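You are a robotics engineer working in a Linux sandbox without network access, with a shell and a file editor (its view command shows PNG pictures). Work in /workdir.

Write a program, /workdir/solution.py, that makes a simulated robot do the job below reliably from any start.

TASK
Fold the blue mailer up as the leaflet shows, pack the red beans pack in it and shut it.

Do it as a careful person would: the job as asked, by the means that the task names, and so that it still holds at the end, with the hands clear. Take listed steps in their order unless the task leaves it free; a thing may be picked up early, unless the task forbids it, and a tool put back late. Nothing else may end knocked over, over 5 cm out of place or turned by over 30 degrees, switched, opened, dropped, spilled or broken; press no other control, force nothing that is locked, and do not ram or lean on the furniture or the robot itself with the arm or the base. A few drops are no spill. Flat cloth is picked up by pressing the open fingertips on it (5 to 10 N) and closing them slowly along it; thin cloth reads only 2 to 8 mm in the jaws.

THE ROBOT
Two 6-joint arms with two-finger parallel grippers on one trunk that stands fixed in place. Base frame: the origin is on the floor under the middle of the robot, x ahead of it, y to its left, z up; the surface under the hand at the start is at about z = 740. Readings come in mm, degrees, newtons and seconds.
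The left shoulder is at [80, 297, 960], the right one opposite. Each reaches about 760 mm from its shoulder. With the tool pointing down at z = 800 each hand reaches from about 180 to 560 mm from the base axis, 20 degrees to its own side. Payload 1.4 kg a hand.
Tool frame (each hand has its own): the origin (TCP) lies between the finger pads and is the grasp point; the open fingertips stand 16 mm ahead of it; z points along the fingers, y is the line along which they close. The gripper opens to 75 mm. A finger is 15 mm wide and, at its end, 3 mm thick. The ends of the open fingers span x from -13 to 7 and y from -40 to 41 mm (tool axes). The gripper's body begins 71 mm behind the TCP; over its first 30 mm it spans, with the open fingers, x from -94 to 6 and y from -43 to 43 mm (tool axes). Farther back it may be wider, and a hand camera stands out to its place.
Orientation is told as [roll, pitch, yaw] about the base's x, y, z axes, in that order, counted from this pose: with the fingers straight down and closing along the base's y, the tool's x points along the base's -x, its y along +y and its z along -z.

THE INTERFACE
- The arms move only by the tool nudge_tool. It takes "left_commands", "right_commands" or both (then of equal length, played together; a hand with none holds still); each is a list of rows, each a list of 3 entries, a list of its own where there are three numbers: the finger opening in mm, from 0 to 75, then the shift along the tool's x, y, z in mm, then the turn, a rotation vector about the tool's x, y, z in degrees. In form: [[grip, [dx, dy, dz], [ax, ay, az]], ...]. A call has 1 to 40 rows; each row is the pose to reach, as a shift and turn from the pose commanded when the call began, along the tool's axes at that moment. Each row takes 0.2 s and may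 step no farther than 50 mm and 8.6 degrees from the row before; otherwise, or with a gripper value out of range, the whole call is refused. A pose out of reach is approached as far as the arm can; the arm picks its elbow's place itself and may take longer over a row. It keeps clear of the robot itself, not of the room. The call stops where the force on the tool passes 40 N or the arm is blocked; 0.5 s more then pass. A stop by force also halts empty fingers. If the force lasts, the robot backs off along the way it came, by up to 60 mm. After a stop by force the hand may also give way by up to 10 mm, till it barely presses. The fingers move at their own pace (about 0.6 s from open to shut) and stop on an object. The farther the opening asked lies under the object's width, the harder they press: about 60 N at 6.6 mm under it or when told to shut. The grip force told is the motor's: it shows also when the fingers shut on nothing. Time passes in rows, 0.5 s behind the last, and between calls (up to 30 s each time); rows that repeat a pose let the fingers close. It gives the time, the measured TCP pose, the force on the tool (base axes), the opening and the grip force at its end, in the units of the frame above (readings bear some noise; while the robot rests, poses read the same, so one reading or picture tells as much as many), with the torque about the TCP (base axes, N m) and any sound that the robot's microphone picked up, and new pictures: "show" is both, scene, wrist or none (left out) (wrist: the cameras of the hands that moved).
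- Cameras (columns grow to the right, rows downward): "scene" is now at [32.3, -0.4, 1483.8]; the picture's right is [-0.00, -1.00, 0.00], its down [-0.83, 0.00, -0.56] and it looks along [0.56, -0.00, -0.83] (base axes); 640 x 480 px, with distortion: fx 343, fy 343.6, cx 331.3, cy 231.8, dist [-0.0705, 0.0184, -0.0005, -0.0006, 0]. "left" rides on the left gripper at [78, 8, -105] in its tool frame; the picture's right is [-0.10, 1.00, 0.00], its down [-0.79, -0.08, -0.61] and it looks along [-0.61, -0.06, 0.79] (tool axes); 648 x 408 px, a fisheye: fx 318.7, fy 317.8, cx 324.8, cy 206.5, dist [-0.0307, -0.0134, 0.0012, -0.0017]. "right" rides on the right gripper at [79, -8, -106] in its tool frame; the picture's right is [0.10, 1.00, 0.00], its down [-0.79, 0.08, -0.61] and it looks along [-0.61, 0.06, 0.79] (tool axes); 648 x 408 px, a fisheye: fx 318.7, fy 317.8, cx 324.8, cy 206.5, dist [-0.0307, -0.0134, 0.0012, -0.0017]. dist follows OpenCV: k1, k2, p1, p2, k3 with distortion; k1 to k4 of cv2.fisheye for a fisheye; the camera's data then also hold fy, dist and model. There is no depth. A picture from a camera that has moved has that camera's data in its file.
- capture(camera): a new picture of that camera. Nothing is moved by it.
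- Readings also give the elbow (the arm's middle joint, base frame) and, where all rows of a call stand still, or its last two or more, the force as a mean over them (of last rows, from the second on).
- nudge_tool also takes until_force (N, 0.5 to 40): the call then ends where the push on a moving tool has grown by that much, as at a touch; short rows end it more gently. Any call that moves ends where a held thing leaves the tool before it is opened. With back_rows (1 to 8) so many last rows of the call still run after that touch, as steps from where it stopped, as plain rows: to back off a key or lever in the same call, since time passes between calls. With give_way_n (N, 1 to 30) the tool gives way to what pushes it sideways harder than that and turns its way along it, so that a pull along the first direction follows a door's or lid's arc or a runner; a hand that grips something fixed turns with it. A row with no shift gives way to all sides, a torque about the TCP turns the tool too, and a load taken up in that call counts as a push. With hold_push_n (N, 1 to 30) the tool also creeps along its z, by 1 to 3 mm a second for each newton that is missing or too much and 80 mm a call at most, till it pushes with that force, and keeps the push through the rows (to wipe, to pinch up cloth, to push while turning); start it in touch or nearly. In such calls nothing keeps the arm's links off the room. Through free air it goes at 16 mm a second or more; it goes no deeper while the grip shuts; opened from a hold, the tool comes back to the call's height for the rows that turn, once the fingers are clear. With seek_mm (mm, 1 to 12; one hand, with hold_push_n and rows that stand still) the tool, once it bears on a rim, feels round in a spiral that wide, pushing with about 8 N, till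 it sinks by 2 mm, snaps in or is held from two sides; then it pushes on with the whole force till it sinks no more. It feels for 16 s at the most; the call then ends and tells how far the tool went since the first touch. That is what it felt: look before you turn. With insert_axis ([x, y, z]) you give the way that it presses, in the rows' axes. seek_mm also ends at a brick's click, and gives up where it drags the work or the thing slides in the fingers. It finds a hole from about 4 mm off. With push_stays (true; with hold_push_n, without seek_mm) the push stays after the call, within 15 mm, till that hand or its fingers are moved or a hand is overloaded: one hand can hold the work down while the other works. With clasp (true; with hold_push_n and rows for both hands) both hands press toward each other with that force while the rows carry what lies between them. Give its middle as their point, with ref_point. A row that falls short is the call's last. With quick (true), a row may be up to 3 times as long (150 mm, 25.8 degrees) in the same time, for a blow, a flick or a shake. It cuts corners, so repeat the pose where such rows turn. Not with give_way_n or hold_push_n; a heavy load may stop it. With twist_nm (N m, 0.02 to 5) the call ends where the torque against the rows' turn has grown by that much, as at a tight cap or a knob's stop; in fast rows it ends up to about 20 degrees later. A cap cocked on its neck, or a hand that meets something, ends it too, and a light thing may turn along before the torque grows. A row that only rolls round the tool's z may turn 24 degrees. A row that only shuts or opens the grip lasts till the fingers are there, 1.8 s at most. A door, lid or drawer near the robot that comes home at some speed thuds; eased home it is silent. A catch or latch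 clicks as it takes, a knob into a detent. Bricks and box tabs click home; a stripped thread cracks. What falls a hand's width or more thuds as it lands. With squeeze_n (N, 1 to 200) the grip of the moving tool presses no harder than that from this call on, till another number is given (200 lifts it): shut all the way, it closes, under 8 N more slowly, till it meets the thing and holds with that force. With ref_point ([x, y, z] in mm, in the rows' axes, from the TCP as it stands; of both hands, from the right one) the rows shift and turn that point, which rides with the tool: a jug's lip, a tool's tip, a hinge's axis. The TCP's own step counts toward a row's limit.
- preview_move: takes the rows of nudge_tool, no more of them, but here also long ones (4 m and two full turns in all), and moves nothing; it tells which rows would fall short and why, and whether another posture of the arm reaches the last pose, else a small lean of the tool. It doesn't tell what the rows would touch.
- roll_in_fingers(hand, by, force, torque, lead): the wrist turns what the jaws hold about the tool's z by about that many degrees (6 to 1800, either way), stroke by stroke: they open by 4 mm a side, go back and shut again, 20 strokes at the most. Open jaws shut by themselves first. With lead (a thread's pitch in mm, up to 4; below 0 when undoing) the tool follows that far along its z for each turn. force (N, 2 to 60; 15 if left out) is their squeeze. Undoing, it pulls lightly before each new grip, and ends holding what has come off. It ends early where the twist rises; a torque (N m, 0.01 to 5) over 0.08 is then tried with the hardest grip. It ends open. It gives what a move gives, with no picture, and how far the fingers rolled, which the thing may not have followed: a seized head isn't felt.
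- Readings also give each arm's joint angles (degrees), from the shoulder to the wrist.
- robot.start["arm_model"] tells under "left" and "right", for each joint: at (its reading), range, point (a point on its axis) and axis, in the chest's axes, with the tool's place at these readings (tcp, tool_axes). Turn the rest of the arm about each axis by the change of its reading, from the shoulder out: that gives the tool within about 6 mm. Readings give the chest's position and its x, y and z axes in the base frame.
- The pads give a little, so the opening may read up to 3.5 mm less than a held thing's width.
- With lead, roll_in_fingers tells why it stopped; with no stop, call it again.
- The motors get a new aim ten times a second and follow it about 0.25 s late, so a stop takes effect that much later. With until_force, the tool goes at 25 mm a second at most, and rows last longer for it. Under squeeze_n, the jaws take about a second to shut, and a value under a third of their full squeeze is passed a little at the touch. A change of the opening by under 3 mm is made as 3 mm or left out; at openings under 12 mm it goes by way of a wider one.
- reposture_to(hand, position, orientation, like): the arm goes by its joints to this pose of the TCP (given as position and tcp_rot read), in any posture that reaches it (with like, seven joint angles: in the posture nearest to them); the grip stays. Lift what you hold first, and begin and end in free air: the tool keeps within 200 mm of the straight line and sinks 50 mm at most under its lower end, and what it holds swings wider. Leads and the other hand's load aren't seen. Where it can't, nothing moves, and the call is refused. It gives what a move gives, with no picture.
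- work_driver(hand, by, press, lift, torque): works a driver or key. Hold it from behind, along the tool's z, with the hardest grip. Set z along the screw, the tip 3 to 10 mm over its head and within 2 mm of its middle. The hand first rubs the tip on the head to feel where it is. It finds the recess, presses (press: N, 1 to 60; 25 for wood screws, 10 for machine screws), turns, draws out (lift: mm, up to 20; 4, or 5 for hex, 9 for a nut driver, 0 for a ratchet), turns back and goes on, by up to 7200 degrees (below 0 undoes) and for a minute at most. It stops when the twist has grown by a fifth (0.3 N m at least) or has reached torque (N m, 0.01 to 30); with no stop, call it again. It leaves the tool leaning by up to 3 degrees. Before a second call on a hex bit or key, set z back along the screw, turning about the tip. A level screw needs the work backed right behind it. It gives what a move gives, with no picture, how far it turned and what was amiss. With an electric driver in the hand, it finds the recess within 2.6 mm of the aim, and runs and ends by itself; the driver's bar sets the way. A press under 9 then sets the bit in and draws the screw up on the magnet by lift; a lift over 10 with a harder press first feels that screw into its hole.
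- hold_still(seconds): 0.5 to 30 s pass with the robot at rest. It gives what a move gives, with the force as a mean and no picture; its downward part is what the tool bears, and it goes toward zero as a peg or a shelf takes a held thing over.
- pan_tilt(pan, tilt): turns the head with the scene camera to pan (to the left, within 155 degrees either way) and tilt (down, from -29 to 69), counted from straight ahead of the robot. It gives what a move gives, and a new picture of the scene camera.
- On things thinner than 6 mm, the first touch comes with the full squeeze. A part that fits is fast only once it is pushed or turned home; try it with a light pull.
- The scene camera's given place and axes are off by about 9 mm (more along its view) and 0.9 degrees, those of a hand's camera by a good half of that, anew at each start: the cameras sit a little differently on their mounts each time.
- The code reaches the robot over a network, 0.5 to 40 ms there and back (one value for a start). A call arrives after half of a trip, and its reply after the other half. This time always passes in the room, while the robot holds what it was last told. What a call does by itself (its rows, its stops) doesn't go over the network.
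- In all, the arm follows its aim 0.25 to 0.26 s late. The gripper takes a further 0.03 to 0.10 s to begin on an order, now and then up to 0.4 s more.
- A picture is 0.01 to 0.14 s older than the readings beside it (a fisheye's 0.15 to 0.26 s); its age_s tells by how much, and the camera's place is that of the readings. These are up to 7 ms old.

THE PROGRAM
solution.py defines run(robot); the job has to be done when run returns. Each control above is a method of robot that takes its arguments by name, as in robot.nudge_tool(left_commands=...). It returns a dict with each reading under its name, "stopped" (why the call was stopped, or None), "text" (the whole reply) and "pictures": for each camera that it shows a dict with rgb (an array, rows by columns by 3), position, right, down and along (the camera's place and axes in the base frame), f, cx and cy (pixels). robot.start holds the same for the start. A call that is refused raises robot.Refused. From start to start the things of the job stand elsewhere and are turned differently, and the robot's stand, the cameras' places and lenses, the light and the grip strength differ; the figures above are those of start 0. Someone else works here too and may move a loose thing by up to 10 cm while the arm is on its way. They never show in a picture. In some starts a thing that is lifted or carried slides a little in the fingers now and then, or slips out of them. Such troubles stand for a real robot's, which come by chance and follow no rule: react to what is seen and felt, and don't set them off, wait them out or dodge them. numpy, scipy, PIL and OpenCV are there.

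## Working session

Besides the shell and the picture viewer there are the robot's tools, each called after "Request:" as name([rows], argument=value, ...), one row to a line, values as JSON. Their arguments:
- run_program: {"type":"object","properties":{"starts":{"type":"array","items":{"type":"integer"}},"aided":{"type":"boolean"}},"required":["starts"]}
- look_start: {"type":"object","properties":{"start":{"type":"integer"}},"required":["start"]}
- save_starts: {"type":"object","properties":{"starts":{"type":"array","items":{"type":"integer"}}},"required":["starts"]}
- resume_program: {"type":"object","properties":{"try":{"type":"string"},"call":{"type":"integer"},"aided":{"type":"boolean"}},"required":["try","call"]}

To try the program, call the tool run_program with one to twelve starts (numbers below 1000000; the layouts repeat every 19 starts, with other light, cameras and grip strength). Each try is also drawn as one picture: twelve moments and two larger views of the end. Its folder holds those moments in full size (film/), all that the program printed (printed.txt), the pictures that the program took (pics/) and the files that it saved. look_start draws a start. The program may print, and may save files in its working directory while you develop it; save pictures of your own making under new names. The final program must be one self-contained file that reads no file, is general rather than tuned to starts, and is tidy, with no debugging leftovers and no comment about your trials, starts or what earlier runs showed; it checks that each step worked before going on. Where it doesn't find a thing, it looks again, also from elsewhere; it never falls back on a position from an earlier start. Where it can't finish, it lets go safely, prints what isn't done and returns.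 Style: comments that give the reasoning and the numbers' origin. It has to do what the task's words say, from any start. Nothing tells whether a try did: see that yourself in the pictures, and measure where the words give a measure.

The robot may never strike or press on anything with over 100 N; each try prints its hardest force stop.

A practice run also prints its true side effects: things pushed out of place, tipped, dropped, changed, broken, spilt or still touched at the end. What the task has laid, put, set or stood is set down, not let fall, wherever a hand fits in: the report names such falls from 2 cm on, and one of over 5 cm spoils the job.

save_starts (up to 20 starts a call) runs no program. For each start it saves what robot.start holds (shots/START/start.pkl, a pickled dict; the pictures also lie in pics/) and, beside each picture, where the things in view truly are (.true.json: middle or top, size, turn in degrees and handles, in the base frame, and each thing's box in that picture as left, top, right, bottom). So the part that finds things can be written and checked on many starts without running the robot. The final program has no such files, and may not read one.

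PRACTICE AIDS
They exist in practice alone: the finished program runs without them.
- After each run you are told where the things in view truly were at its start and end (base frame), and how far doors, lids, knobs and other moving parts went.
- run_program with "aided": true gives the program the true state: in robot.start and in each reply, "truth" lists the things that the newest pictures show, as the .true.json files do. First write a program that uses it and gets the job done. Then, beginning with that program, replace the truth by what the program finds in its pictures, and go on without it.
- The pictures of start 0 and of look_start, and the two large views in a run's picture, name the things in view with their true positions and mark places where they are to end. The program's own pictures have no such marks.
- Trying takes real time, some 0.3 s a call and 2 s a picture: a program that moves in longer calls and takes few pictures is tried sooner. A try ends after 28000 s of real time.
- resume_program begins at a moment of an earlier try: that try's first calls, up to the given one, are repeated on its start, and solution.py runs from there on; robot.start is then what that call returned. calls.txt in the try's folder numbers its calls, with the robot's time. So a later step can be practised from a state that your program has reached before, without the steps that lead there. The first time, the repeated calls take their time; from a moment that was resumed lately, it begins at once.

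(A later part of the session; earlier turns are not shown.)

```bash
cd /workdir/dev; cat ops4.py; cat e26.py mk.py dry.py
```

```text
def lerp(a, xs, ys): return float(np.interp(a, xs, ys))
def tilted(a): return inv(wall(1, a))
def raised(W, dz): return T(p=(0, 0, dz)) @ W[0], W[1], W[2]
def own(b, w, force): return b.F[:3, :3] @ (np.array(force, float) * (1, SIDE[w], 1))
def note(b, w, **a): b.fold.update({k if k in ('front', 'back', 'lid', 'tuck') else k + w[0].upper(): v for k, v in a.items()})
def lift_off(b, h, dz=70, grip=None):
    a = b.arm[h]; g = a.grip if grip is None else grip
    return [(a.goal, a.grip, np.zeros(3)), (T(p=(0, 0, dz)) @ a.goal, g, np.zeros(3))]
def press(b, h, p, turn, lean, grip, newton, pad=0, above=40):
    p = np.array(p, float)
    return [b.at(h, p + (0, 0, above), turn, lean, grip, pad), b.at(h, p + (0, 0, 6), turn, lean, grip, pad), b.at(h, p, turn, lean, grip, pad, (0, 0, -2)), b.at(h, p, turn, lean, grip, pad, (0, 0, -newton))]
def home(b, h): return [b.at(h, (-40, 220, 160), 45, (-15, 15), b.arm[h].grip)]
def slide(b, F1, spots, newton=6.):
    b.tag = 'slide'; F0 = b.F
    b.move({h: press(b, h, (*p, 3), turn, lean, 0, newton, above=50) for h, (p, turn, lean) in spots.items()}); tell(b, 'pressed', *spots)
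    ways = {}
    for h in spots:
        A = b.arm[h].goal; B = T(p=(F1 @ inv(F0) @ A)[:3, 3] - A[:3, 3]) @ A; d = (B - A)[:3, 3]; d = d / max(np.linalg.norm(d), 8)
        f = newton * (.55 * d - (0, 0, 1))
        ways[h] = [(A, 0, f), (B, 0, f), (B, 0, f)]
    b.F = F1; b.move(ways, step=12, show='scene'); tell(b, 'slid', *spots)
    b.move({h: [(w[-1][0], 0, w[-1][2] * k) for k in (.75, .5, .25, 0)] + [(T(p=(0, 0, z)) @ w[-1][0], 0, np.zeros(3)) for z in (4, 60)] for h, w in ways.items()}, show='scene'); tell(b, 'lifted', *spots)
def curl(b, w, x=-4, turn=(8, 0), lx=(7, 0), y0=164, r=64.5, P=6, Q=2.5, top=52):
    g = 28; b.tag = 'curl'
    at = lambda p, f=(0, 0, 0), a=0: b.at(w, p, lerp(a, (15, 40), turn), (lerp(a, (15, 40), lx), 11 - .3 * a), g, 1, f)
    e = y0 + r
    b.move({w: [at((x, e + 8, 90)), at((x, e + 8, 30))]})
    b.move({w: [at((x, e + 7, 8)), at((x, e + 6, .5), (0, 0, -1)), at((x, e, .5), (0, -1, -3)), at((x, e, .5), (0, -P, -5)), at((x, e, .5), (0, -P, -1))]
            + [at(flap_at(x, y0, r, a), flap_force(a, P, Q * min(a / 15, 1)), a) for a in [2, 5, 10, 15, 20] + list(range(28, top + 1, 8))]}, step=8, show='wrist'); tell(b, 'curled', w)
    rest = .5 * top - 3
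    b.move({w: [at(flap_at(x, y0, r, top - 12), flap_force(top - 12, .6 * P, 0), top - 12), at(flap_at(x, y0, r + 4, rest + 7), a=20), at(flap_at(x, y0, r + 12, rest))]}, show='wrist'); tell(b, 'free', w); note(b, w, inner=16, top=4)
def tilt_floor(b, w='left'):
    h = OTHER[w]; b.tag = 'tilt0'; y0 = 164; r = 64.5; g = 40; x = 0; lx = -18
    b.move({w: [b.at(w, (x, 236, 90), 8, (6, 8), g, 1)], h: press(b, h, (72, 25, 5), 70, (10, 35), 0, 25, above=60)})
    curl(b, w)
    b.tag = 'upright'; note(b, w, inner=70, top=17)
    def push(a):
        lo = lerp(a, (50, 90), (15, 0)); c, s = cs(lo)
        return b.at(w, flap_at(x, y0 + 1.4 * a / 90, r, a, 1.4) - lerp(a, (25, 90), (15, 26)) * np.array([0, s, c]), 0, (lerp(a, (25, 90), (4, lx)), lo), lerp(a, (60, 90), (g, 24)), 1, flap_force(a, lerp(a, (25, 50, 90), (1.5, 2.5, 0)), lerp(a, (25, 50), (0, 1.5))))
    b.move({w: [b.at(w, (x, 233, 7), 0, (4, 15), g, 1)] + [push(a) for a in (20, 27, 34, 42, 50, 58, 66, 74, 82, 90)]}, show='wrist'); tell(b, 'upright', w)
    b.tag = 'tilt'
    lift = lambda a, k=1, g=0: b.at(w, (x, y0, 40), 0, (lx, 0), g, 0, k * min(a / 15, 1) * np.array([1, 0, 2]), tilted(a))
    b.move({w: [lift(0)]}, rest=4, squeeze_n=35); tell(b, 'pinched', w)
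    b.move({w: [lift(a) for a in (5, 10, 15, 22, 29, 35)]}, rest=3, show='wrist'); tell(b, 'tilted', w, h)
    b.move({w: [lift(25, .5), lift(17, 0)]}); b.move({w: [lift(17, 0, 50)]}, rest=2)
    b.move({w: [raised(lift(17, 0, 50), 45)]}, show='wrist'); tell(b, 'open', w); note(b, w, inner=35, top=4)
def held(b, w, a, f, g=0, down=0, r=34, y=33): return b.at(w, (0, 0, 0), 90, (0, 38), g, on=tilted(a) @ wall(-1, f) @ T(ry(-90), (-54.1 - r, y, MID)))[0], g, np.array([0, 0, -down])
def front_up(b, w='left'):
    h = OTHER[w]; b.tag = 'raise'; g = 40; y = 33; R = 170.8
    def edge(a, P=0, Q=0, back=0):
        c, s = cs(a); lx = lerp(a, (10, 65), (-7, -25)); depth = lerp(a, (15, 65), (15, 28))
        p = np.array([54.1 - (R + back) * c, y, .5 + R * s]) - depth * np.array([cs(lx)[1], 0, cs(lx)[0]])
        return b.at(w, (0, 0, 0), 90, (0, lerp(a, (0, 55), (5, 38))), g, -1, on=T(ry(lx), p))[0], g, b.F[:3, :3] @ (P * c + Q * s, 0, Q * c - P * s)
    b.move({w: [b.at(w, (-70, 150, 135), 45, (-5, 10), g, -1), raised(edge(10, back=10), 85), edge(10, back=10)]})
    b.move({w: [edge(a, lerp(a, (12, 22, 40, 65), (0, 3.5, 2, 0)), lerp(a, (15, 30), (0, 2))) for a in (10, 16, 22, 30, 37, 44, 51, 58, 65)]}, show='wrist'); tell(b, 'raised', w)
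    b.tag = 'pinch'
    b.move({w: [held(b, w, 65, 0)]}, rest=4, squeeze_n=45); tell(b, 'pinched', w)
    b.move({h: lift_off(b, h) + home(b, h)}); b.tag = 'fold'; note(b, w, front=90, back=22)
    b.move({w: [held(b, w, a, f, 0, min(f / 10, 3)) for a, f in ((58, 10), (50, 22), (40, 35), (30, 50), (20, 65), (10, 80), (0, 90))]}, show='wrist'); tell(b, 'down', w)
    b.move({w: [held(b, w, 0, f, 0, 6) for f in (100, 110, 120, 130)]}, show='wrist'); tell(b, 'over', w)
def settle(b, w, most, tol=1.5, tries=4):
    for _ in range(tries):
        a = b.arm[w]; f = np.linalg.norm(a.force); n = a.force / f; lag = (a.goal - a.tip(b.last))[:3, 3] @ n
        if abs(lag) < tol: return
        b.move({w: [(a.goal, a.grip, n * np.clip(f + .4 * lag, .3, most))]}, rest=1); print('  lag %.1f f %.1f' % (lag, f))
def back_pusher(b, w, a, k=1.):
    r = lerp(a, (95, 125, 145), (190, 130, 84)); c, s = cs(a); f = k * lerp(a, (22, 35, 100, 130, 150), (0, 1.2, 1.2, 2, 3.5))
    return b.at(w, back_at(a, r, 55, lerp(a, (40, 90, 130), (20, 10, 4))), 0, (lerp(a, (60, 120), (-25, 0)), lerp(a, (80, 130), (62, 45))), force=(-f * s, 0, f * c))
def front_pusher(b, w, a, k=1., y=45):
    c, s = cs(a); f = k * lerp(a, (65, 95, 135, 150), (0, 3, 3.5, 5.5))
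    return b.at(w, front_at(a, 50, y, lerp(a, (60, 90, 150), (9, 4, 2.5))), 90, (-14, 12), force=(f * s, 0, f * c))
def back_up(b, w='right', f=75):
    h = OTHER[w]; b.tag = 'under'; p = np.array([232, 55, 40]); note(b, w, front=f, back=22)
    b.move({h: [held(b, h, 0, a, 0, 6) for a in (130, 115, 100, 87, f)]})
    b.move({w: [b.at(w, p + (-20, 130, 70), 0, (-25, 50)), b.at(w, p + (0, 60, 0), 0, (-25, 62)), b.at(w, p, 0, (-25, 62)), back_pusher(b, w, 24)]}, show='scene'); tell(b, 'under', w); b.tag = 'swap'
    b.move({h: [held(b, h, 0, f, 0, 0), held(b, h, 0, f, 36)]}, rest=2)
    b.move({h: [held(b, h, 0, f, 36, r=90), b.at(h, (-30, 130, 100), 45, (0, 30), 10)]}, show='scene'); locate(b)
    b.move({h: press(b, h, (15, 152, 5), 0, (0, 30), 0, 25, above=70)}, show='scene'); tell(b, 'side', h); b.tag = 'over'; note(b, w, back=0)
    for A in (range(25, 66, 10), range(75, 116, 10), (125, 135, 143, 150)):
        b.move({w: [back_pusher(b, w, a) for a in A]}, show='scene'); tell(b, 'over', w, h)
    settle(b, w, 8); b.wait(11); b.cap('scene'); tell(b, 'held', w)
    b.move({w: [back_pusher(b, w, a, lerp(a, (90, 150), (0, 1))) for a in range(140, 69, -11)] + [b.at(w, (110, 170, 190), 0, (-20, 55))]}, show='scene'); tell(b, 'free', w); note(b, w, back=87); b.tag = 'to front'
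    b.move({w: [b.at(w, (-20, 215, 170), 45, (-10, 25)), b.at(w, (-85, 110, 120), 90, (-14, 12)), raised(front_pusher(b, w, 55), 45), front_pusher(b, w, 55)]}); b.tag = 'fover'; note(b, w, front=150)
    b.move({w: [front_pusher(b, w, a) for a in (68, 80, 92, 104, 116, 128, 138, 148)]}, show='scene'); tell(b, 'fover', w, h)
    settle(b, w, 10); b.wait(11); b.cap('scene'); tell(b, 'held', w)
    b.move({w: [front_pusher(b, w, a, lerp(a, (90, 150), (0, 1))) for a in range(135, 69, -13)] + [raised(front_pusher(b, w, 70, 0), 45)]}, show='scene'); tell(b, 'free', w); note(b, w, front=87); b.tag = 'away'
    b.move({w: [b.at(w, (-70, 130, 130), 70, (-14, 12))] + home(b, w), h: lift_off(b, h) + home(b, h)}, show='scene'); tell(b, 'free', w)
def shift(b, F1, w='left'):
    b.tag = 'shift'; f = 87; grab = lambda g, r=34, down=0: held(b, w, 0, f, g, down, r, 20)
    b.move({w: [grab(36, 100), grab(36)]}); b.move({w: [grab(0)]}, rest=4, squeeze_n=35); tell(b, 'pinched', w)
    b.F = F1; b.move({w: [grab(0, down=1)]}, step=20, rest=1); b.move({w: [grab(36)]}, rest=2)
    b.move({w: [grab(36, 100)]}, show='scene'); tell(b, 'shifted', w)
def round_ear(sx, e, r, out, z):
    c, s = cs(e); n = np.array([sx * c, s, 0])
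    return np.array([sx * 54.1, 94.8, z]) + r * np.array([-sx * s, c, 0]) + out * n, -n
def back_ear(b, w, e, k=1.):
    E = (-20, 20, 55, 75, 95, 125, 160); f = lambda *v: lerp(e, E, v)
    p, n = round_ear(1, e, f(36, 36, 38, 42, 38, 34, 34), f(7, 7, 7, 7, 6, 5, 3), f(18, 20, 26, 30, 32, 24, 14))
    return b.at(w, p, f(-15, -15, -5, 45, 90, 90, 90), (f(-2, -12, -27, -33, -24, -21, -23), f(45, 45, 43, 38, 36, 34, 31)), force=k * f(0, 2.6, 1.4, 1, .9, .8, .8) * n)
def front_ear(b, w, e, k=1.):
    E = (-20, 0, 15, 30, 45, 60, 90, 120, 140, 162); f = lambda *v: lerp(e, E, v)
    p, n = round_ear(-1, e, f(41, 41, 42, 42, 41, 39, 35, 33, 32, 30), f(4, 4, 6, 9, 9, 9, 8, 10, 9, 7), f(14, 14, 16, 23, 29, 34, 38, 28, 21, 14))
    return b.at(w, p, 90, (f(-18, -18, -18, -15, -12, -8, -3, 0, 3, 5), f(16, 16, 22, 31, 37, 40, 40, 36, 36, 36)), force=k * f(0, 0, 2.2, 1.5, 1, 1, .8, .8, .8, .8) * n)
def floor_hold(b, h, kind):
    p, turn, lean = {'wide': ((0, 62, 5), 90, (-6, 31)), 'narrow': ((-23, 48, 5), 0, (-16, 6)), 'side': ((2, 28, 5), 90, (-9, 31))}[kind]
    return press(b, h, p, turn, lean, 0, 25, above=85)
def ears(b, w, kind):
    h = OTHER[w]; b.tag = 'hold ' + w
    b.move({h: floor_hold(b, h, kind), w: [b.at(w, (20, 190, 110), 10, (-5, 35)), b.at(w, (78, 180, 70), -15, (-2, 45)), b.at(w, (78, 150, 35), -15, (-2, 45)), back_ear(b, w, -20)]}, show='both'); tell(b, 'held', h, w)
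    for A in ((-5, 10, 25, 40), (55, 65, 75, 85, 95), (110, 125, 140, 160)):
        note(b, w, bear=A[-1]); b.tag = 'bear%d %s' % (A[-1], w)
        b.move({w: [back_ear(b, w, e) for e in A]}, show='wrist'); tell(b, 'bear', w)
    b.wait(3); b.tag = 'out ' + w
    low = lambda W: (T(p=(0, 0, min(0, 756 - W[0][2, 3]))) @ W[0], W[1], W[2])
    b.move({w: [low(back_ear(b, w, e, k)) for e, k in ((140, .6), (125, .3), (110, 0), (95, 0))] + [b.at(w, (18, 130, 25), 90, (-18, 36))]}, show='wrist'); tell(b, 'free', w); note(b, w, bear=92)
    b.tag = 'to front ' + w
    b.move({w: [b.at(w, (-15, 150, 70), 90, (-10, 28)), raised(front_ear(b, w, -20), 54), front_ear(b, w, -20)]})
    for A in ((0, 8, 15, 22, 30, 45), (60, 75, 90), (105, 120, 140, 152, 162)):
        note(b, w, fear=A[-1]); b.tag = 'fear%d %s' % (A[-1], w)
        b.move({w: [front_ear(b, w, e) for e in A]}, show='wrist'); tell(b, 'fear', w)
    b.wait(4); b.tag = 'out2 ' + w
    b.move({w: [low(front_ear(b, w, e, k)) for e, k in ((140, .6), (120, .3), (100, 0), (80, 0))]}, show='wrist'); tell(b, 'free', w); note(b, w, fear=92)
    b.tag = 'away ' + w
    b.move({w: [b.at(w, (-20, 140, 90), 90, (-5, 30))] + home(b, w), h: lift_off(b, h, 85) + home(b, h)}, show='scene'); tell(b, 'end', w)
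def lid_pusher(b, w, a, k=1., y=78, r=115):
    c, s = cs(a); return b.at(w, back_at(a, r, y, 7), 0, (6, 45), force=(-k * s, 0, k * c))
def wall_pusher(b, w, a, k=1., y=80):
    c, s = cs(a); return b.at(w, front_at(a, 50, y, 5), 90, (-8, 30), force=(k * s, 0, k * c))
def nudge_back(b, w, to=92):
    b.tag = 'nudge back'
    b.move({w: [b.at(w, (60, 215, 130), 0, (0, 40)), b.at(w, (125, 170, 110), 0, (2, 45)), lid_pusher(b, w, 62, 0)] + [lid_pusher(b, w, a, k) for a, k in ((72, 0), (82, .6), (to, 1.2))]}, rest=2, show='wrist'); tell(b, 'pushed', w)
    b.move({w: [lid_pusher(b, w, a, k) for a, k in ((85, .5), (75, 0), (62, 0))] + [b.at(w, (120, 175, 110), 0, (2, 45)), b.at(w, (20, 200, 120), 20, (0, 35))]}, show='wrist'); tell(b, 'free', w)
def nudge_front(b, w, to=93):
    b.tag = 'nudge front'
    b.move({w: [b.at(w, (-75, 120, 100), 90, (-8, 28))] + [wall_pusher(b, w, a, k) for a, k in ((62, 0), (78, 0), (85, 1), (to, 2))]}, rest=2, show='wrist'); tell(b, 'pushed', w)
    b.move({w: [wall_pusher(b, w, a, k) for a, k in ((85, .5), (75, 0), (62, 0))] + [b.at(w, (-75, 120, 100), 90, (-8, 28))]}, show='wrist'); tell(b, 'free', w)
def span(b, w, I, O, force=(0, 0, 0), x=-16, lx=-19, g=None):
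    """jaws with the inner pad's tip at I and the outer one at O, both (y, z)"""
    I, O = np.array(I, float), np.array(O, float); d = O - I; m = (I + O) / 2; t = np.degrees(np.arctan2(-d[1], d[0]))
    M = b.at(w, (0, 0, 0), 0, (lx, 0), on=T(rx(-t), (x, *m)))[0]
    return M, np.linalg.norm(d) if g is None else g, own(b, w, force)
def roller(b, w, i, k=1., x=-16):
    t = 30; u = np.array([0, cs(t - 18)[1], cs(t - 18)[0]]); z0 = 1.4 + i / 60; c, s = cs(i)
    p = flap_at(x, 167, 61.5, i, z0) - 15 * u + (0, 3, 0) if i < 78 else flap_at(x, 167, lerp(i, (80, 130), (47, 44)), i, z0) + 3.5 * np.array([0, s, -c])
    return b.at(w, p, 0, (lerp(i, (25, 90), (-5, -17)), t), force=k * np.array(flap_force(i, lerp(i, (18, 27, 45, 80), (0, 2.5, 1.5, 0)), lerp(i, (20, 45, 165, 178), (0, 1.5, 1.5, 6)))))
def pre_roll(b, w, i0=36):
    b.tag = 'to roll ' + w; first = roller(b, w, i0 - 2, 0); off = T(p=own(b, w, (0, 12, 0)))
    b.move({w: [(T(p=(0, 0, 60 if i0 > 30 else 20)) @ off @ first[0], 0, first[2])]}, rest=2); b.move({w: [(off @ first[0], 0, first[2])]}); b.tag = 'roll ' + w; note(b, w, inner=150, top=26)
    b.move({w: [roller(b, w, i) for i in (20, 27, 36, 46, 56, 66, 76, 90, 105, 120, 135, 150, 165, 178) if i >= i0]}, rest=12, show='wrist'); tell(b, 'roll', w); b.tag = 'unroll ' + w; note(b, w, inner=90, top=12)
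    b.move({w: [roller(b, w, i, k) for i, k in ((165, .8), (145, .5), (125, .2), (105, 0), (90, 0))] + [b.at(w, (-10, 195, 80), 0, (-5, 20))]}, show='wrist'); tell(b, 'free', w)
def nose(b, w, a, k=1., x=-34, back=0):
    return b.at(w, flap_at(x, 98.2, 70.5 + back, a, .5), -8, (lerp(a, (5, 30), (-9, -17)), lerp(a, (5, 35), (16, 26))), lerp(a, (2, 28), (40, 66)), 1, k * np.array(flap_force(a, 6, lerp(a, (0, 18, 35), (0, 3.3, 2)))))
def under(b, w, a, k=1., x=-16, back=0):
    t = lerp(a, (45, 88), (45, 25)); u = np.array([0, cs(t)[1], cs(t)[0]])
    if a < 45: p = flap_at(x, 98.2, 70.5 + back, a, .5) - 12 * u
    else: p = flap_at(x, 98.2, lerp(a, (45, 88), (58, 53)), a, 1.4) + 1.4 * np.array([0, cs(a)[1], -cs(a)[0]])
    g = lerp(a, (10, 25), (70, 73)); M = b.at(w, (0, 0, 0), 0, (-19, 0), g, 1, on=T(rx(-t), p))[0]
    return M, g, own(b, w, k * np.array(flap_force(a, lerp(a, (10, 20, 45), (0, .7, 0)), lerp(a, (10, 20, 90), (0, 1.3, 1.3)))))
def root_up(b, w):
    b.tag = 'nose ' + w; at = lambda y, z, f=(0, 0, 0): b.at(w, (-34, y, z + .9), -8, (-9, 16), 40, 1, f)
    b.move({w: [at(200, 80), at(188, 45), at(180, 20)]})
    b.move({w: [at(178, 7), at(176, .5, (0, 0, -1)), at(169, .5, (0, -1, -3)), at(169, .5, (0, -6, -4)), at(169, .5, (0, -6, -1))] + [nose(b, w, a) for a in (2, 5, 10, 15, 20, 27, 34)]}, step=9, rest=2, show='wrist'); tell(b, 'lifted', w); b.tag = 'back ' + w; note(b, w, outer=12)
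    b.move({w: [nose(b, w, 25, .5), nose(b, w, 16, 0, back=3), nose(b, w, 12, 0, back=12), under(b, w, 11, 0, back=12)]}); b.tag = 'root ' + w; note(b, w, outer=88)
    b.move({w: [under(b, w, a) for a in (11, 18, 26, 35, 45, 55, 66, 77, 88)]}, show='wrist'); tell(b, 'root', w)
def tuck_in(b, w):
    b.tag = 'tuck in ' + w; note(b, w, outer=90, inner=134, top=18); S = lambda I, O, f, x=20, lx=-41: span(b, w, I, O, f, x, lx)
    b.move({w: [S((54, 80), (100, 55), (0, -1, 0), -16, -19), S((54, 82), (100, 54), (1, -1, 0), -4, -33), S((54, 82), (100, 54), (1, -1, 0))]}, rest=1); tell(b, 'leaned', w)
    b.move({w: [S((56, 62), (100, 46), (0, -.5, -.5)), S((60, 50), (100, 39), (0, 0, -1)), S((66, 38), (100, 32), (0, 0, -1.5)), S((72, 27), (100, 25), (0, -.5, -1.5))]}, step=7, rest=1, show='wrist'); tell(b, 'in', w)
def lock(b, w):
    R = lambda z, g, f: b.at(w, (20, 94.8, z), 0, (-41, 0), g, 0, (.2 * f, 0, -f)); b.clicks = 0
    def say(t): tell(b, t, w); print('   ', b.last[w + '_opening'], b.last[w + '_finger_force'])
    b.tag = 'press ' + w; note(b, w, inner=100, top=80)
    b.move({w: [R(21, 12, 1)]}, rest=3, squeeze_n=12, show='wrist'); say('light')
    b.arm[w].point = np.array([6, 0, -64.])
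    b.move({w: [R(14, 12, 10), R(11, 12, 16)]}, rest=1, show='wrist'); say('palm')
    for f in (20, 26, 31, 33):
        for g in (0, 12):
            if b.clicks < 2: b.move({w: [R(11, g, f)]}, rest=5 if g == 0 else 2, squeeze_n=6, show='wrist'); say('press %d %d' % (f, g))
    b.move({w: [R(14, 12, 0), R(16, 26, 0)]}); b.arm[w].point = TIP; b.tag = 'leave ' + w
    b.move({w: [R(30, 30, 0), b.at(w, (5, 95, 80), 0, (-35, 0), 30)]}, show='both'); tell(b, 'free', w)
def side(b, w):
    h = OTHER[w]; b.tag = 'hold ' + w
    b.move({h: floor_hold(b, h, 'side')})
    if w == 'right': curl(b, w)
    pre_roll(b, w, 36 if w == 'left' else 20)
    if w == 'left':
        b.move({w: [b.at(w, (-10, 210, 110), 0, (-5, 25))]}); note(b, w, front=86, back=87)
        nudge_back(b, w); nudge_front(b, w); b.move({w: [b.at(w, (-40, 200, 110), 30, (-8, 25))]})
    root_up(b, w); tuck_in(b, w); lock(b, w); note(b, w, inner=98, top=81); b.tag = 'home ' + w
    b.move({w: [b.at(w, (-20, 160, 120), 10, (-25, 10), 30)] + home(b, w), h: lift_off(b, h, 85) + home(b, h)}, show='scene'); tell(b, 'home', w); b.sync()
def work(b):
    for a in b.arm.values(): a.sure = False
    b.sync(); locate(b); side(b, 'right')
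import sys, pickle, glob, numpy as np, subprocess
# mk.py exp.py [run call]
res = None
if len(sys.argv) > 2:
    L = pickle.load(open(glob.glob('/workdir/runs/%03d_*/log.pkl' % int(sys.argv[2]))[0], 'rb')); d = [x for x in L if x['n'] == int(sys.argv[3])][-1]
    cv = lambda v: v.tolist() if isinstance(v, np.ndarray) else (float(v) if isinstance(v, np.floating) else v)
    res = dict(n=d['n'], F=cv(d['F']), fold={k: float(v) for k, v in d['fold'].items()}, arm={h: {k: cv(v) for k, v in a.items()} for h, a in d['arm'].items()})
src = ''.join(open('/workdir/dev/' + f).read() for f in ('kin.py', 'box.py', 'poses.py', 'bot3.py', 'aid.py', 'ops4.py', sys.argv[1])) + '\nRESUME = %r\n' % res
compile(src, 's', 'exec'); open('/workdir/solution.py', 'w').write(src)
# dry run of solution.py against the clearance model: dry.py [xc yc] [tag to draw]
from geo import *
from caps import iksep
import os, io, contextlib
ns = {}; exec(open('/workdir/solution.py').read(), ns)
xc, yc = (float(v) for v in sys.argv[1:3]) if len(sys.argv) > 2 else (330, 60)
F0 = T(p=(xc, yc, 740)); rec = []
class DBot(ns['Bot']):
    def trace(s, h, M, g, cmd):
        o = s.arm[ns['OTHER'][h]]; s.arm[h].now = cmd
        rec.append((s.tag, h, M, g, dict(s.fold), s.F.copy(), (o.h, o.goal, o.grip), cmd @ T(p=(.5, 0, 16)), (o.h, getattr(o, 'now', o.cmd) @ T(p=(.5, 0, 16)), o.grip)))
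    def save(s): pass
    def note(s):
        for h, a in s.arm.items():
            M = fk(h, a.joints(a.goal) - a.off); s.last[h + '_position'] = M[:3, 3]; s.last[h + '_tcp_rot'] = torpy(M[:3, :3])
class Fake:
    Bot = DBot; clock = 0
    def __init__(s): s.start = pickle.load(open('/workdir/shots/18/start.pkl', 'rb'))
    def __getattr__(s, n):
        def f(**kw):
            Fake.clock += .5 + kw.get('seconds', 0) + .2 * len(kw.get('left_commands', kw.get('right_commands', [])))
            return dict(text='', stopped=None, pictures=dict(scene=None, left=None, right=None))
        return f
ns['things'] = lambda r: {'front wall': dict(now=5)}
def loc(b):
    if not ns["RESUME"] and b.n == 0: b.F = F0.copy()
ns['Bot'] = DBot; ns['locate'] = loc; ns['tell'] = lambda *a: None; ns['DRY'] = True
if ns['RESUME']: F0 = np.array(ns['RESUME']['F'])
ns['run'](Fake()); print('sim time %.0f' % Fake.clock)
groups = {}
for r in rec: groups.setdefault((r[0], r[1]), []).append(r)
for (tag, h), rs in groups.items():
    worst = {}; mg = [margin(h, r[2] @ T(p=(-.5, 0, -16))) for r in rs]
    for i, r in enumerate(rs):
        c = clear(h, r[2], r[3], r[5], r[4], r[6], ns.get('EXTRA'))
        A, B = (r[7] @ T(p=(-.5, 0, -16)), r[3]), (r[8][1] @ T(p=(-.5, 0, -16)), r[8][2]); v = iksep(*A, *B) if h == 'left' else iksep(*B, *A); c[v[1] + '-' + v[2], 'other'] = v[0]
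        for k, p in hand_parts(h, r[7], r[3]).items():
            S = surf(p); c[k, 'beam'] = min(c[k, 'beam'], np.max([S[:, 0] - 150, 787 - S[:, 2], S[:, 2] - 850], 0).min(), np.maximum(np.hypot(S[:, 0] - 60, S[:, 1] - 300 * SIDE[h]) - 58, S[:, 2] - 1010).min())
        for k, v in c.items():
            k = (k[0].rstrip('+-'), k[1])
            if v < worst.get(k, (1e9,))[0]: worst[k] = (v, i)
    near = sorted((v, i, k) for k, (v, i) in worst.items() if v < {'other': 24, 'beam': 20}.get(k[1], 5) and k != ('tip', 'table') and k != ('tip', 'floor'))
    print('%s %s n%d J%.0f: ' % (tag, h[0], len(rs), min(mg)) + ', '.join('%s/%s %.0f@%d' % (*k, v, i) for v, i, k in near[:7]))
if len(sys.argv) > 3:
    rs = [r for r in rec if r[0] == sys.argv[3]]; idx = [int(v) for v in sys.argv[5:]]
    sheet([draw(rs[i][5], rs[i][4], [rs[i][1:4], rs[i][6]], float(az), k=1.) for i in idx for az in sys.argv[4].split(',')], 3)
```

```bash
cd /workdir/dev; cat geo.py plan.py lg.py caps.py vis.py lay.py
```

```text
from util import *
from scipy.spatial import ConvexHull
exec(open('/workdir/dev/box.py').read())
def panel_points(poly):
    P = np.array(poly, float); pts = []
    for a, b in zip(P, np.roll(P, -1, 0)): pts += list(np.linspace(a, b, int(np.linalg.norm(b - a) / 2.5) + 2))
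    g = np.stack(np.meshgrid(np.arange(P[:, 0].min(), P[:, 0].max(), 4.), np.arange(P[:, 1].min(), P[:, 1].max(), 4.)), -1).reshape(-1, 2)
    pts += [p for p in g if cv2.pointPolygonTest(P.astype(np.float32), (float(p[0]), float(p[1])), False) > 0]
    return np.c_[np.array(pts), np.full(len(pts), MID)]
PP = {k: panel_points(v[2]) for k, v in PANELS.items()}
def boxv(x, y, z): return np.array([(a, b, c) for a in x for b in y for c in z], float)
def cyl(c, r, z): return np.array([(c[0] + r * np.cos(t), c[1] + r * np.sin(t), k) for t in np.arange(12) * np.pi / 6 for k in z])
def sec(z, x0, t): return [(6, 0, z), (6, t, z), (x0, 0, z), (x0, t, z)]
FING = {'tip': np.array(sec(16, -5, 2) + sec(-8, -30, 7.5), float), 'fing': np.array(sec(-8, -30, 7.5) + sec(-36, -66, 17), float), 'base': np.array(sec(-36, -66, 17) + sec(-48, -96, 25) + sec(-62, -96, 25), float)}
BODY = {'plate': boxv((-96, 6), (-45, 45), (-62, -90)), 'motor': cyl((-44, 0), 30, (-88, -190)), 'cam': boxv((68, 104), (-26, 26), (-104, -142)), 'stalk': boxv((-16, 80), (-14, 14), (-119, -129))}
_H = {}
def hull(k, V):
    if k not in _H: h = ConvexHull(V); _H[k] = (np.unique(np.round(h.equations, 6), axis=0), h.simplices, V)
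    return _H[k]
def hand_parts(h, M, g, arm=True):
    """M: fingertip-middle pose (base frame). -> name: (pose, hull)"""
    M = M @ T(p=(-.5, 0, -16)); out = {}
    for k, V in FING.items():
        out[k + '+'] = (M @ T(p=(0, g / 2, 0)), hull(k + '+', V)); out[k + '-'] = (M @ T(p=(0, -g / 2, 0)), hull(k + '-', V * (1, -1, 1)))
    for k, V in BODY.items(): out[k] = (M, hull(k, V))
    q = ik(h, M)
    if arm and not np.isnan(q[0]):
        L = links(h, q)
        out['j5'] = (L[3], hull('j5', np.vstack([boxv((-30, 30), (-30, 30), (-30, 105)), boxv((-75, -30), (-22, 22), (40, 100))])))
        out['fore'] = (L[2], hull('fore', boxv((-85, -35), (-25, 25), (0, 245))))
    return out
def dist(part, P):
    M, (E, _, _) = part; X = app(inv(M), P); return (X @ E[:, :3].T + E[:, 3]).max(1).min()
def surf(part):
    M, (_, S, V) = part; w = np.array([(a, b, 4 - a - b) for a in range(5) for b in range(5 - a)]) / 4
    return app(M, np.einsum('wk,skd->swd', w, V[S]).reshape(-1, 3))
def clear(h, M, g, F, fold, other=None, extra=None):
    parts = hand_parts(h, M, g); fr = frames(fold); out = {}
    obs = {k: app(F @ fr[k], P) for k, P in PP.items()}
    if extra: obs.update(extra)
    for k, p in parts.items():
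        V = app(p[0], p[1][2]); out[k, 'table'] = V[:, 2].min() - 740; c = V.mean(0); r = np.linalg.norm(V - c, axis=1).max()
        S = surf(p); out[k, 'beam'] = np.max([S[:, 0] - 150, 787 - S[:, 2], S[:, 2] - 850], 0).min()
        for n, P in obs.items():
            P = P[np.linalg.norm(P - c, axis=1) < r + 25]
            if len(P): out[k, n] = dist(p, P) - (MID if n in PP else 0)
    if other:
        O = np.vstack([surf(p) for p in hand_parts(*other).values()])
        for k, p in parts.items(): out[k, 'other'] = dist(p, O)
    return out
def draw(F, fold, hands, az=-150, el=30, k=1.3, size=(520, 440), centre=(0, 0, 70)):
    V = (rz(az) @ ry(-el)); V = np.array([V[:, 1], -V[:, 2], V[:, 0]]); tris = []; fr = frames(fold); Fi = inv(F)
    for n, (_, _, poly) in PANELS.items():
        P = np.array(poly, float); P = app(fr[n], np.c_[P, np.full(len(P), MID)]); c = P.mean(0)
        for a, b in zip(P, np.roll(P, -1, 0)): tris.append((np.array([c, a, b]), (70, 120, 220)))
    for i, (h, M, g) in enumerate(hands):
        for n, (X, (_, S, Vt)) in hand_parts(h, M, g).items():
            W = app(Fi @ X, Vt)
            for s in S: tris.append((W[s], (200, 120, 90) if h == 'left' else (120, 190, 110)))
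    im = np.full((size[1], size[0], 3), 235, np.uint8); Z = np.full(im.shape[:2], -1e9); X, Y = np.meshgrid(np.arange(size[0]), np.arange(size[1]))
    for P, col in tris:
        Q = (P - centre) @ V.T; n = np.cross(Q[1] - Q[0], Q[2] - Q[0]); n /= np.linalg.norm(n) + 1e-9
        if abs(n[2]) < .01: continue
        uv = Q[:, :2] * k + np.array(size) / 2; m = np.zeros(im.shape[:2], np.uint8); cv2.fillConvexPoly(m, np.round(uv).astype(np.int32), 1); m = m > 0
        z = Q[0, 2] - (n[0] * (X[m] - uv[0, 0]) + n[1] * (Y[m] - uv[0, 1])) / k / n[2]; z = np.clip(z, Q[:, 2].min(), Q[:, 2].max()); ok = z > Z[m]; idx = (Y[m][ok], X[m][ok])
        Z[idx] = z[ok]; im[idx] = np.array(col) * (.45 + .55 * abs(n @ (.3, -.5, .81)))
    return im
def report(tag, h, seq, F, other=None, extra=None, lim=8):
    """seq: list of (M, g, fold)"""
    worst = {}; mg = []
    for i, (M, g, fold) in enumerate(seq):
        mg.append(margin(h, M @ T(p=(-.5, 0, -16))))
        for k, v in clear(h, M, g, F, fold, other, extra).items():
            if v < worst.get(k, (1e9,))[0]: worst[k] = (v, i)
    near = sorted((v, i, k) for k, (v, i) in worst.items() if v < (lim if k[1] != 'other' else 25))
    print('%s: joint margin %.0f@%d; ' % (tag, min(mg), np.argmin(mg)) + ', '.join('%s/%s %.0f@%d' % (*k, v, i) for v, i, k in near[:10]))
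from geo import *
from caps import iksep
exec(open('/workdir/dev/poses.py').read())
KP = np.array([80, 80, 80, 10, 10, 10.]); TIP = np.array([.5, 0, 16.]); F0 = T(p=(338, 60, 740))
def way(h, p, turn=0, lean=(0, 0), grip=0, pad=0, force=(0, 0, 0), F=F0):
    M = world(h, F, hand(p, turn, lean, pad * grip / 2)); f = F[:3, :3] @ (np.array(force, float) * (1, SIDE[h], 1))
    q = ik(h, M @ T(p=-TIP))
    if np.isnan(q[0]): return None
    c = q + np.degrees(jac(h, q, TIP)[:3].T @ f / KP); C = fk(h, c) @ T(p=TIP)
    P = hand_parts(h, C, grip); S = np.vstack([surf(p) for p in P.values()])
    beam = min(np.max([S[:, 0] - 150, 787 - S[:, 2], S[:, 2] - 850], 0).min(), np.maximum(np.hypot(S[:, 0] - 60, S[:, 1] - 300 * SIDE[h]) - 58, S[:, 2] - 1010).min())
    return dict(h=h, M=M, C=C, g=grip, P=P, S=S, beam=beam, J=min((c - LO).min(), (HI - c).min(), (q - LO).min(), (HI - q).min()), bend=abs(c - q).max())
def apart(a, b):
    if a['h'] == 'right': a, b = b, a
    for x in (a, b):
        if 'PG' not in x: x['PG'] = hand_parts(x['h'], x['M'], x['g']); x['SG'] = np.vstack([surf(p) for p in x['PG'].values()])
    return iksep(a['C'] @ T(p=-TIP), a['g'], b['C'] @ T(p=-TIP), b['g'])[0], min(min(dist(p, b['SG']) for p in a['PG'].values()), min(dist(p, a['SG']) for p in b['PG'].values()))
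def card(a, fold, skip=('tip',), F=F0, extra=None):
    c = [(v, k) for k, v in clear(a['h'], a['M'], a['g'], F, fold, None, extra).items() if k[1] != 'beam' and k[0].rstrip('+-') not in skip]
    return min(c)
from util import *
exec(open('/workdir/dev/box.py').read()); exec(open('/workdir/dev/poses.py').read()); exec(open('/workdir/dev/bot3.py').read())
def load(n): return pickle.load(open(glob.glob('/workdir/runs/%03d_*/log.pkl' % n)[0], 'rb'))
def tipof(d, h):
    a = d['arm'][h]; return T(p=(0, 0, a['dz'])) @ fk(h, ik(h, pose(d, h)) + a['off']) @ T(p=TIP)
def film(n, idx, cols=3):
    f = sorted(glob.glob(glob.glob('/workdir/runs/%03d_*' % n)[0] + '/film/*.png')); sheet([np.array(Image.open(f[i]).convert('RGB'))[:, 60:580] for i in idx], cols, labels=[f[i].split('/')[-1] for i in idx])
def pics(n, names, cols=3, crop=(150, 400, 150, 450), k=1.7):
    d = glob.glob('/workdir/runs/%03d_*' % n)[0]; ims = []
    for x in names:
        im = np.array(Image.open(d + '/pics/%s.png' % x).convert('RGB'))
        im = cv2.resize(im[crop[0]:crop[1], crop[2]:crop[3]], None, fx=k, fy=k, interpolation=cv2.INTER_CUBIC) if 'scene' in x else cv2.resize(im[::-1, ::-1], None, fx=.8, fy=.8, interpolation=cv2.INTER_AREA)
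        ims.append((255 * (im / 255.) ** .7).astype(np.uint8))
    sheet(ims, cols, labels=names)
def last(n, idx, cols=3, cam=''):
    f = sorted(x.split('/')[-1][:-4] for x in glob.glob(glob.glob('/workdir/runs/%03d_*' % n)[0] + '/pics/*%s.png' % cam)); print(' '.join(f)); pics(n, [f[i] for i in idx], cols)
from util import *
def fr(h,M,g):
    q=ik(h,M)
    if np.isnan(q[0]): return None
    L=links(h,q); t=L[6]
    m=np.diag([1.,-SIDE[h],1,1])
    return np.array([L[1]@m,L[2]@m,L[3]@m,L[4]@m,t@m,t@T(p=(0,g/2,0)),t@T(p=(0,-g/2,0))@np.diag([1.,-1,1,1])])
def segd(a,b,c,d):
    u,v,w=b-a,d-c,a-c; A=(u*u).sum(-1)+1e-9; Bb=(u*v).sum(-1); C=(v*v).sum(-1)+1e-9; Dd=(u*w).sum(-1); E=(v*w).sum(-1)
    s=np.clip((Bb*E-C*Dd)/(A*C-Bb*Bb+1e-9),0,1); t=np.clip((Bb*s+E)/C,0,1); s=np.clip((Bb*t-Dd)/A,0,1)
    return np.linalg.norm(w+s[...,None]*u-t[...,None]*v,axis=-1)
def ends(X,link,P): return np.einsum('...ij,...j->...i',X[...,:3,:3],P[...,:3])+X[...,:3,3], np.einsum('...ij,...j->...i',X[...,:3,:3],P[...,3:6])+X[...,:3,3]
def expand(link): return np.array([(i,l) for i,k in enumerate(link) for l in ((5,6) if k==5 else (k,))])
def alld(S,link,P):
    e=expand(link); Q=P[e[:,0]]; a,b=ends(S[:,0][:,e[:,1]],0,Q); c,d=ends(S[:,1][:,e[:,1]],0,Q)
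    return segd(a[:,:,None],b[:,:,None],c[:,None],d[:,None])-Q[:,6][:,None]-Q[:,6][None],e
LINK,CAPS=pickle.load(open('/workdir/dev/caps.pkl','rb')); NAMES=['upper','elbow','fore','l4','l4b','l4c','l5','motor','plW','plC','pl+','pl-','cam','stalk','finC','finW']
def iksep(ML,gL,MR,gR):
    a,b=fr('left',ML,gL),fr('right',MR,gR)
    if a is None or b is None: return -99,'',''
    d,e=alld(np.array([[a,b]]),LINK,CAPS); i,j=np.unravel_index(d[0].argmin(),d[0].shape); return round(d[0].min()),NAMES[e[i,0]],NAMES[e[j,0]]
from scipy.ndimage import map_coordinates
CARD = 2.8
HALF = [(-116.7, 12.1), (-116.6, 94.5), None, (-114.2, 97.5), (-112.9, 119.7), (-98.7, 144.4), (-61.3, 144.4), None, (-55.0, 144.8), (-54.9, 161.9), None, (-51.0, 163.9), (-47.9, 227.3), None, (-46.3, 228.5), (-38.2, 228.5), None, (-17.1, 228.5), (17.1, 228.5), None, (38.2, 228.5), (46.3, 228.5), None, (47.9, 227.3), (51.0, 163.9), None, (54.9, 161.9), (55.0, 144.8), None, (61.3, 144.4), (98.7, 144.4), (112.9, 119.7), (114.1, 100.5), None, (123.7, 101.8), (130.9, 113.2), (141.7, 124.5), (163.5, 140.2), (195.5, 140.3), (213.2, 90.8), None, (223.2, 81.9), (258.0, 81.8), (267.5, 78.7), (274.2, 71.7), (277.5, 62.0), (277.6, 0.0)]
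def samples(half, gap=5.):
    P, N = [], []
    for a, b in zip(half, half[1:]):
        if a is None or b is None: continue
        a, b = np.array(a, float), np.array(b, float); l = np.linalg.norm(b - a); n = int(round((l - 2) / gap))
        for k in range(n):
            p = a + (b - a) * (k + .5) / n; d = (b - a) / l
            for s in (1, -1): P.append((p[0], s * p[1], 0)); N.append((-d[1], s * d[0], 0))
    return np.array(P), np.array(N)
def blueness(c):
    if 'blue' not in c:
        im = cv2.GaussianBlur(c['rgb'].astype(np.float32), (0, 0), .7)
        c['blue'] = (im[..., 2] - im[..., 0]) / (im[..., 2] + im[..., 0] + 25); c['diff'] = im[..., 2] - im[..., 0]; c['lum'] = im.max(2)
    return c['blue']
def at(img, uv): return map_coordinates(img, [uv[..., 1], uv[..., 0]], order=1, cval=0.)
def edges(c, C, P, N, reach):
    blue = blueness(c); P = P.copy()
    P[:, 2] = np.where(((C[:3, 3] - P) * N).sum(1) > 0, 0.6, CARD)
    uv = project(c, C, P); t = project(c, C, P + np.cross(N, (0, 0, 1.))) - uv
    n = np.c_[-t[:, 1], t[:, 0]]; n /= np.linalg.norm(n, axis=1, keepdims=True) + 1e-9
    n *= np.sign(((project(c, C, P + N) - uv) * n).sum(1))[:, None]
    k = np.arange(-reach - 3, reach + 3.1, .5); U = uv[:, None] + k[None, :, None] * n[:, None]
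    B, D = at(blue, U), at(c['diff'], U)
    ok = (B[:, :-12] > .15) & (B[:, 12:] < -.06) & (at(c['lum'], U)[:, 12:] > 70)
    g = (D[:, 4:-8] - D[:, 8:-4]) * ok
    i = np.argmax(g * (1 - .3 * np.abs(k[6:-6]) / reach), 1); r = np.arange(len(P)); good = g[r, i] > 10
    j = np.clip(i[:, None] + np.arange(-4, 5), 0, g.shape[1] - 1); w = np.maximum(np.take_along_axis(D[:, 5:-7] - D[:, 7:-5], j, 1), 0) ** 2 + 1e-9
    off = (w * k[6:-6][j]).sum(1) / w.sum(1)
    return P[good], (uv + off[:, None] * n)[good], n[good], good
def fit_camera(c, C, P, N, reaches=(24, 12, 6, 3, 2)):
    for reach in reaches:
        Q, uv, n, good = edges(c, C, P, N, reach)
        if len(Q) < 20: return C, 0, 9, None
        for _ in range(4):
            f = lambda X: ((project(c, X, Q) - uv) * n).sum(1)
            e = f(C); J = np.stack([(f(C @ exp6(d * .01)) - e) / .01 for d in np.eye(6)], 1)
            w = 1 / (1 + (e / (reach / 4)) ** 2); H = J.T @ (J * w[:, None])
            C = C @ exp6(-np.linalg.solve(H + 1e-3 * np.eye(6), J.T @ (w * e)))
    return C, int((abs(e) < 1).sum()), float(np.median(abs(e))), H
def coarse(c, C, P, N, span=7):
    blue = blueness(c); m = cv2.GaussianBlur((blue > .2).astype(np.float32), (0, 0), 3); w = cv2.GaussianBlur(((blue < -.08) & (c['lum'] > 70)).astype(np.float32), (0, 0), 3)
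    best = (-1e9, None); d = np.radians(1) * c['f']; g = np.stack(np.meshgrid(*[np.arange(-span, span + .1, 1.)] * 2), -1).reshape(-1, 2)
    for roll in np.arange(-span, span + .1, 2.):
        X = C @ exp6(np.array([0, 0, 0, 0, 0, roll])); a, b = project(c, X, P[::3] - 6 * N[::3]), project(c, X, P[::3] + 6 * N[::3])
        s = (at(m, a + d * g[:, None]) * at(w, b + d * g[:, None])).sum(1); i = np.argmax(s)
        if s[i] > best[0]: best = (s[i], X @ exp6(np.array([0, 0, 0, g[i, 1], -g[i, 0], 0])))
    return best[1]
from util import *
exec(open('vis.py').read())
ims=[]
for s in range(19):
    p='/workdir/shots/%d/pics/000_scene'%s
    c=loadpic(p); d=json.load(open(p+'.true.json'))
    d=d if isinstance(d,list) else d['things']
    t={x['name']:x for x in d}
    k=.3
    im=topview(c,campose(c),T(p=(0,0,740)),50,900,-600,700,k)
    im=np.ascontiguousarray(im)
    px=lambda x,y:(int((700-y)*k),int((900-x)*k))
    for sy in (300,-300): cv2.circle(im,px(60,sy),int(500*k),(255,0,255),1)
    cv2.line(im,px(50,0),px(900,0),(0,255,0),1)
    m=t['blue mailer']; q=t['red beans pack']
    print(s,m['centre'][:2],m['yaw']+90,q['centre'][:2],q['yaw'],q['size'],m['size'])
    ims.append(im)
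sheet(ims,4,labels=list(range(19)))
```

View /workdir/start0/pics/000_scene.png

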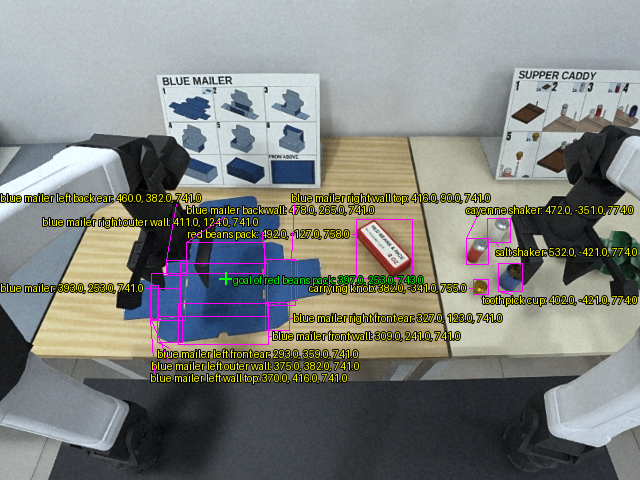

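```bash
cd /workdir/dev; python3 mk.py e26.py 56 108; python3 dry.py 372 55
```

```text
    75.0 0.0
    75.0 0.0
    75.0 0.0
    75.0 0.0
    75.0 0.0
    75.0 0.0
    75.0 0.0
    75.0 0.0
    75.0 0.0
    75.0 0.0
real 0
sim time 61
hold right l n17 J47: plate/front 2@10
curl r n34 J31: plate/wingR -5@29, tip/innerR -2@13, base/wingR 3@29
to roll right r n5 J48: 
roll right r n15 J42: tip/innerR -1@14, base/wingR 2@12, tip/outerR 3@14
unroll right r n9 J42: fing/innerR -8@1, base/innerR -5@0, tip/innerR -4@3, base/wingR 2@1
nose right r n21 J43: fing/innerR -4@7, tip/innerR -3@20, tip/topR -1@12, base/innerR 0@7, base/wingR 1@13, plate/wingR 2@13, tip/fearR 3@19
back right r n7 J35: fing/innerR -7@2, tip/innerR -1@4, tip/topR 1@1, base/wingR 4@2
root right r n9 J35: tip/outerR -0@8, tip/innerR 1@2, tip/topR 1@2, tip/fearR 4@8, base/wingR 5@8, tip/other 13@8, fing/other 13@8
tuck in right r n15 J37: tip/innerR -2@14, tip/outerR -1@3, fing/outerR 1@14, tip/fearR 2@3, tip/bearR 2@7, base/outerR 3@14, base/topR 3@14
press right r n27 J53: base/topR -5@7, fing/topR -5@7, fing/outerR -5@7, base/outerR -5@7, base/innerR -5@7, fing/innerR -5@7, tip/outerR -5@7
leave right r n3 J53: 
home right r n19 J47: 
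home right l n19 J43: plate/front 2@0
```

```bash
cd /workdir/dev; sed -i 's/if w == .right.: curl(b, w)$/if w == "right": curl(b, w, x=-8, lx=(7, -5), top=52)/' ops4.py; grep -n 'curl(b, w' ops4.py; python3 mk.py e26.py 56 108; python3 dry.py 372 55 | grep -E 'curl|roll'
```

```text
23:def curl(b, w, x=-4, turn=(8, 0), lx=(7, 0), y0=164, r=64.5, P=6, Q=2.5, top=52):
35:    curl(b, w)
184:    if w == "right": curl(b, w, x=-8, lx=(7, -5), top=52)
curl r n34 J32: plate/wingR -4@29, tip/innerR -2@13, base/wingR 3@29
to roll right r n5 J49: 
roll right r n15 J42: tip/innerR -1@14, base/wingR 2@12, tip/outerR 3@14
unroll right r n9 J42: fing/innerR -8@1, base/innerR -5@0, tip/innerR -4@3, base/wingR 2@1
```

```bash
cd /workdir/dev; sed -i 's/curl(b, w, x=-8, lx=(7, -5), top=52)/curl(b, w, x=-6, lx=(7, -3), top=44)/' ops4.py; python3 mk.py e26.py 56 108; python3 dry.py 372 55 | grep -E 'curl|roll'
```

```text
curl r n32 J31: tip/innerR -2@13
to roll right r n5 J49: tip/innerR 5@1
roll right r n15 J42: tip/innerR -1@14, base/wingR 2@12, tip/outerR 3@14
unroll right r n9 J42: fing/innerR -8@1, base/innerR -5@0, tip/innerR -4@3, base/wingR 2@1
```

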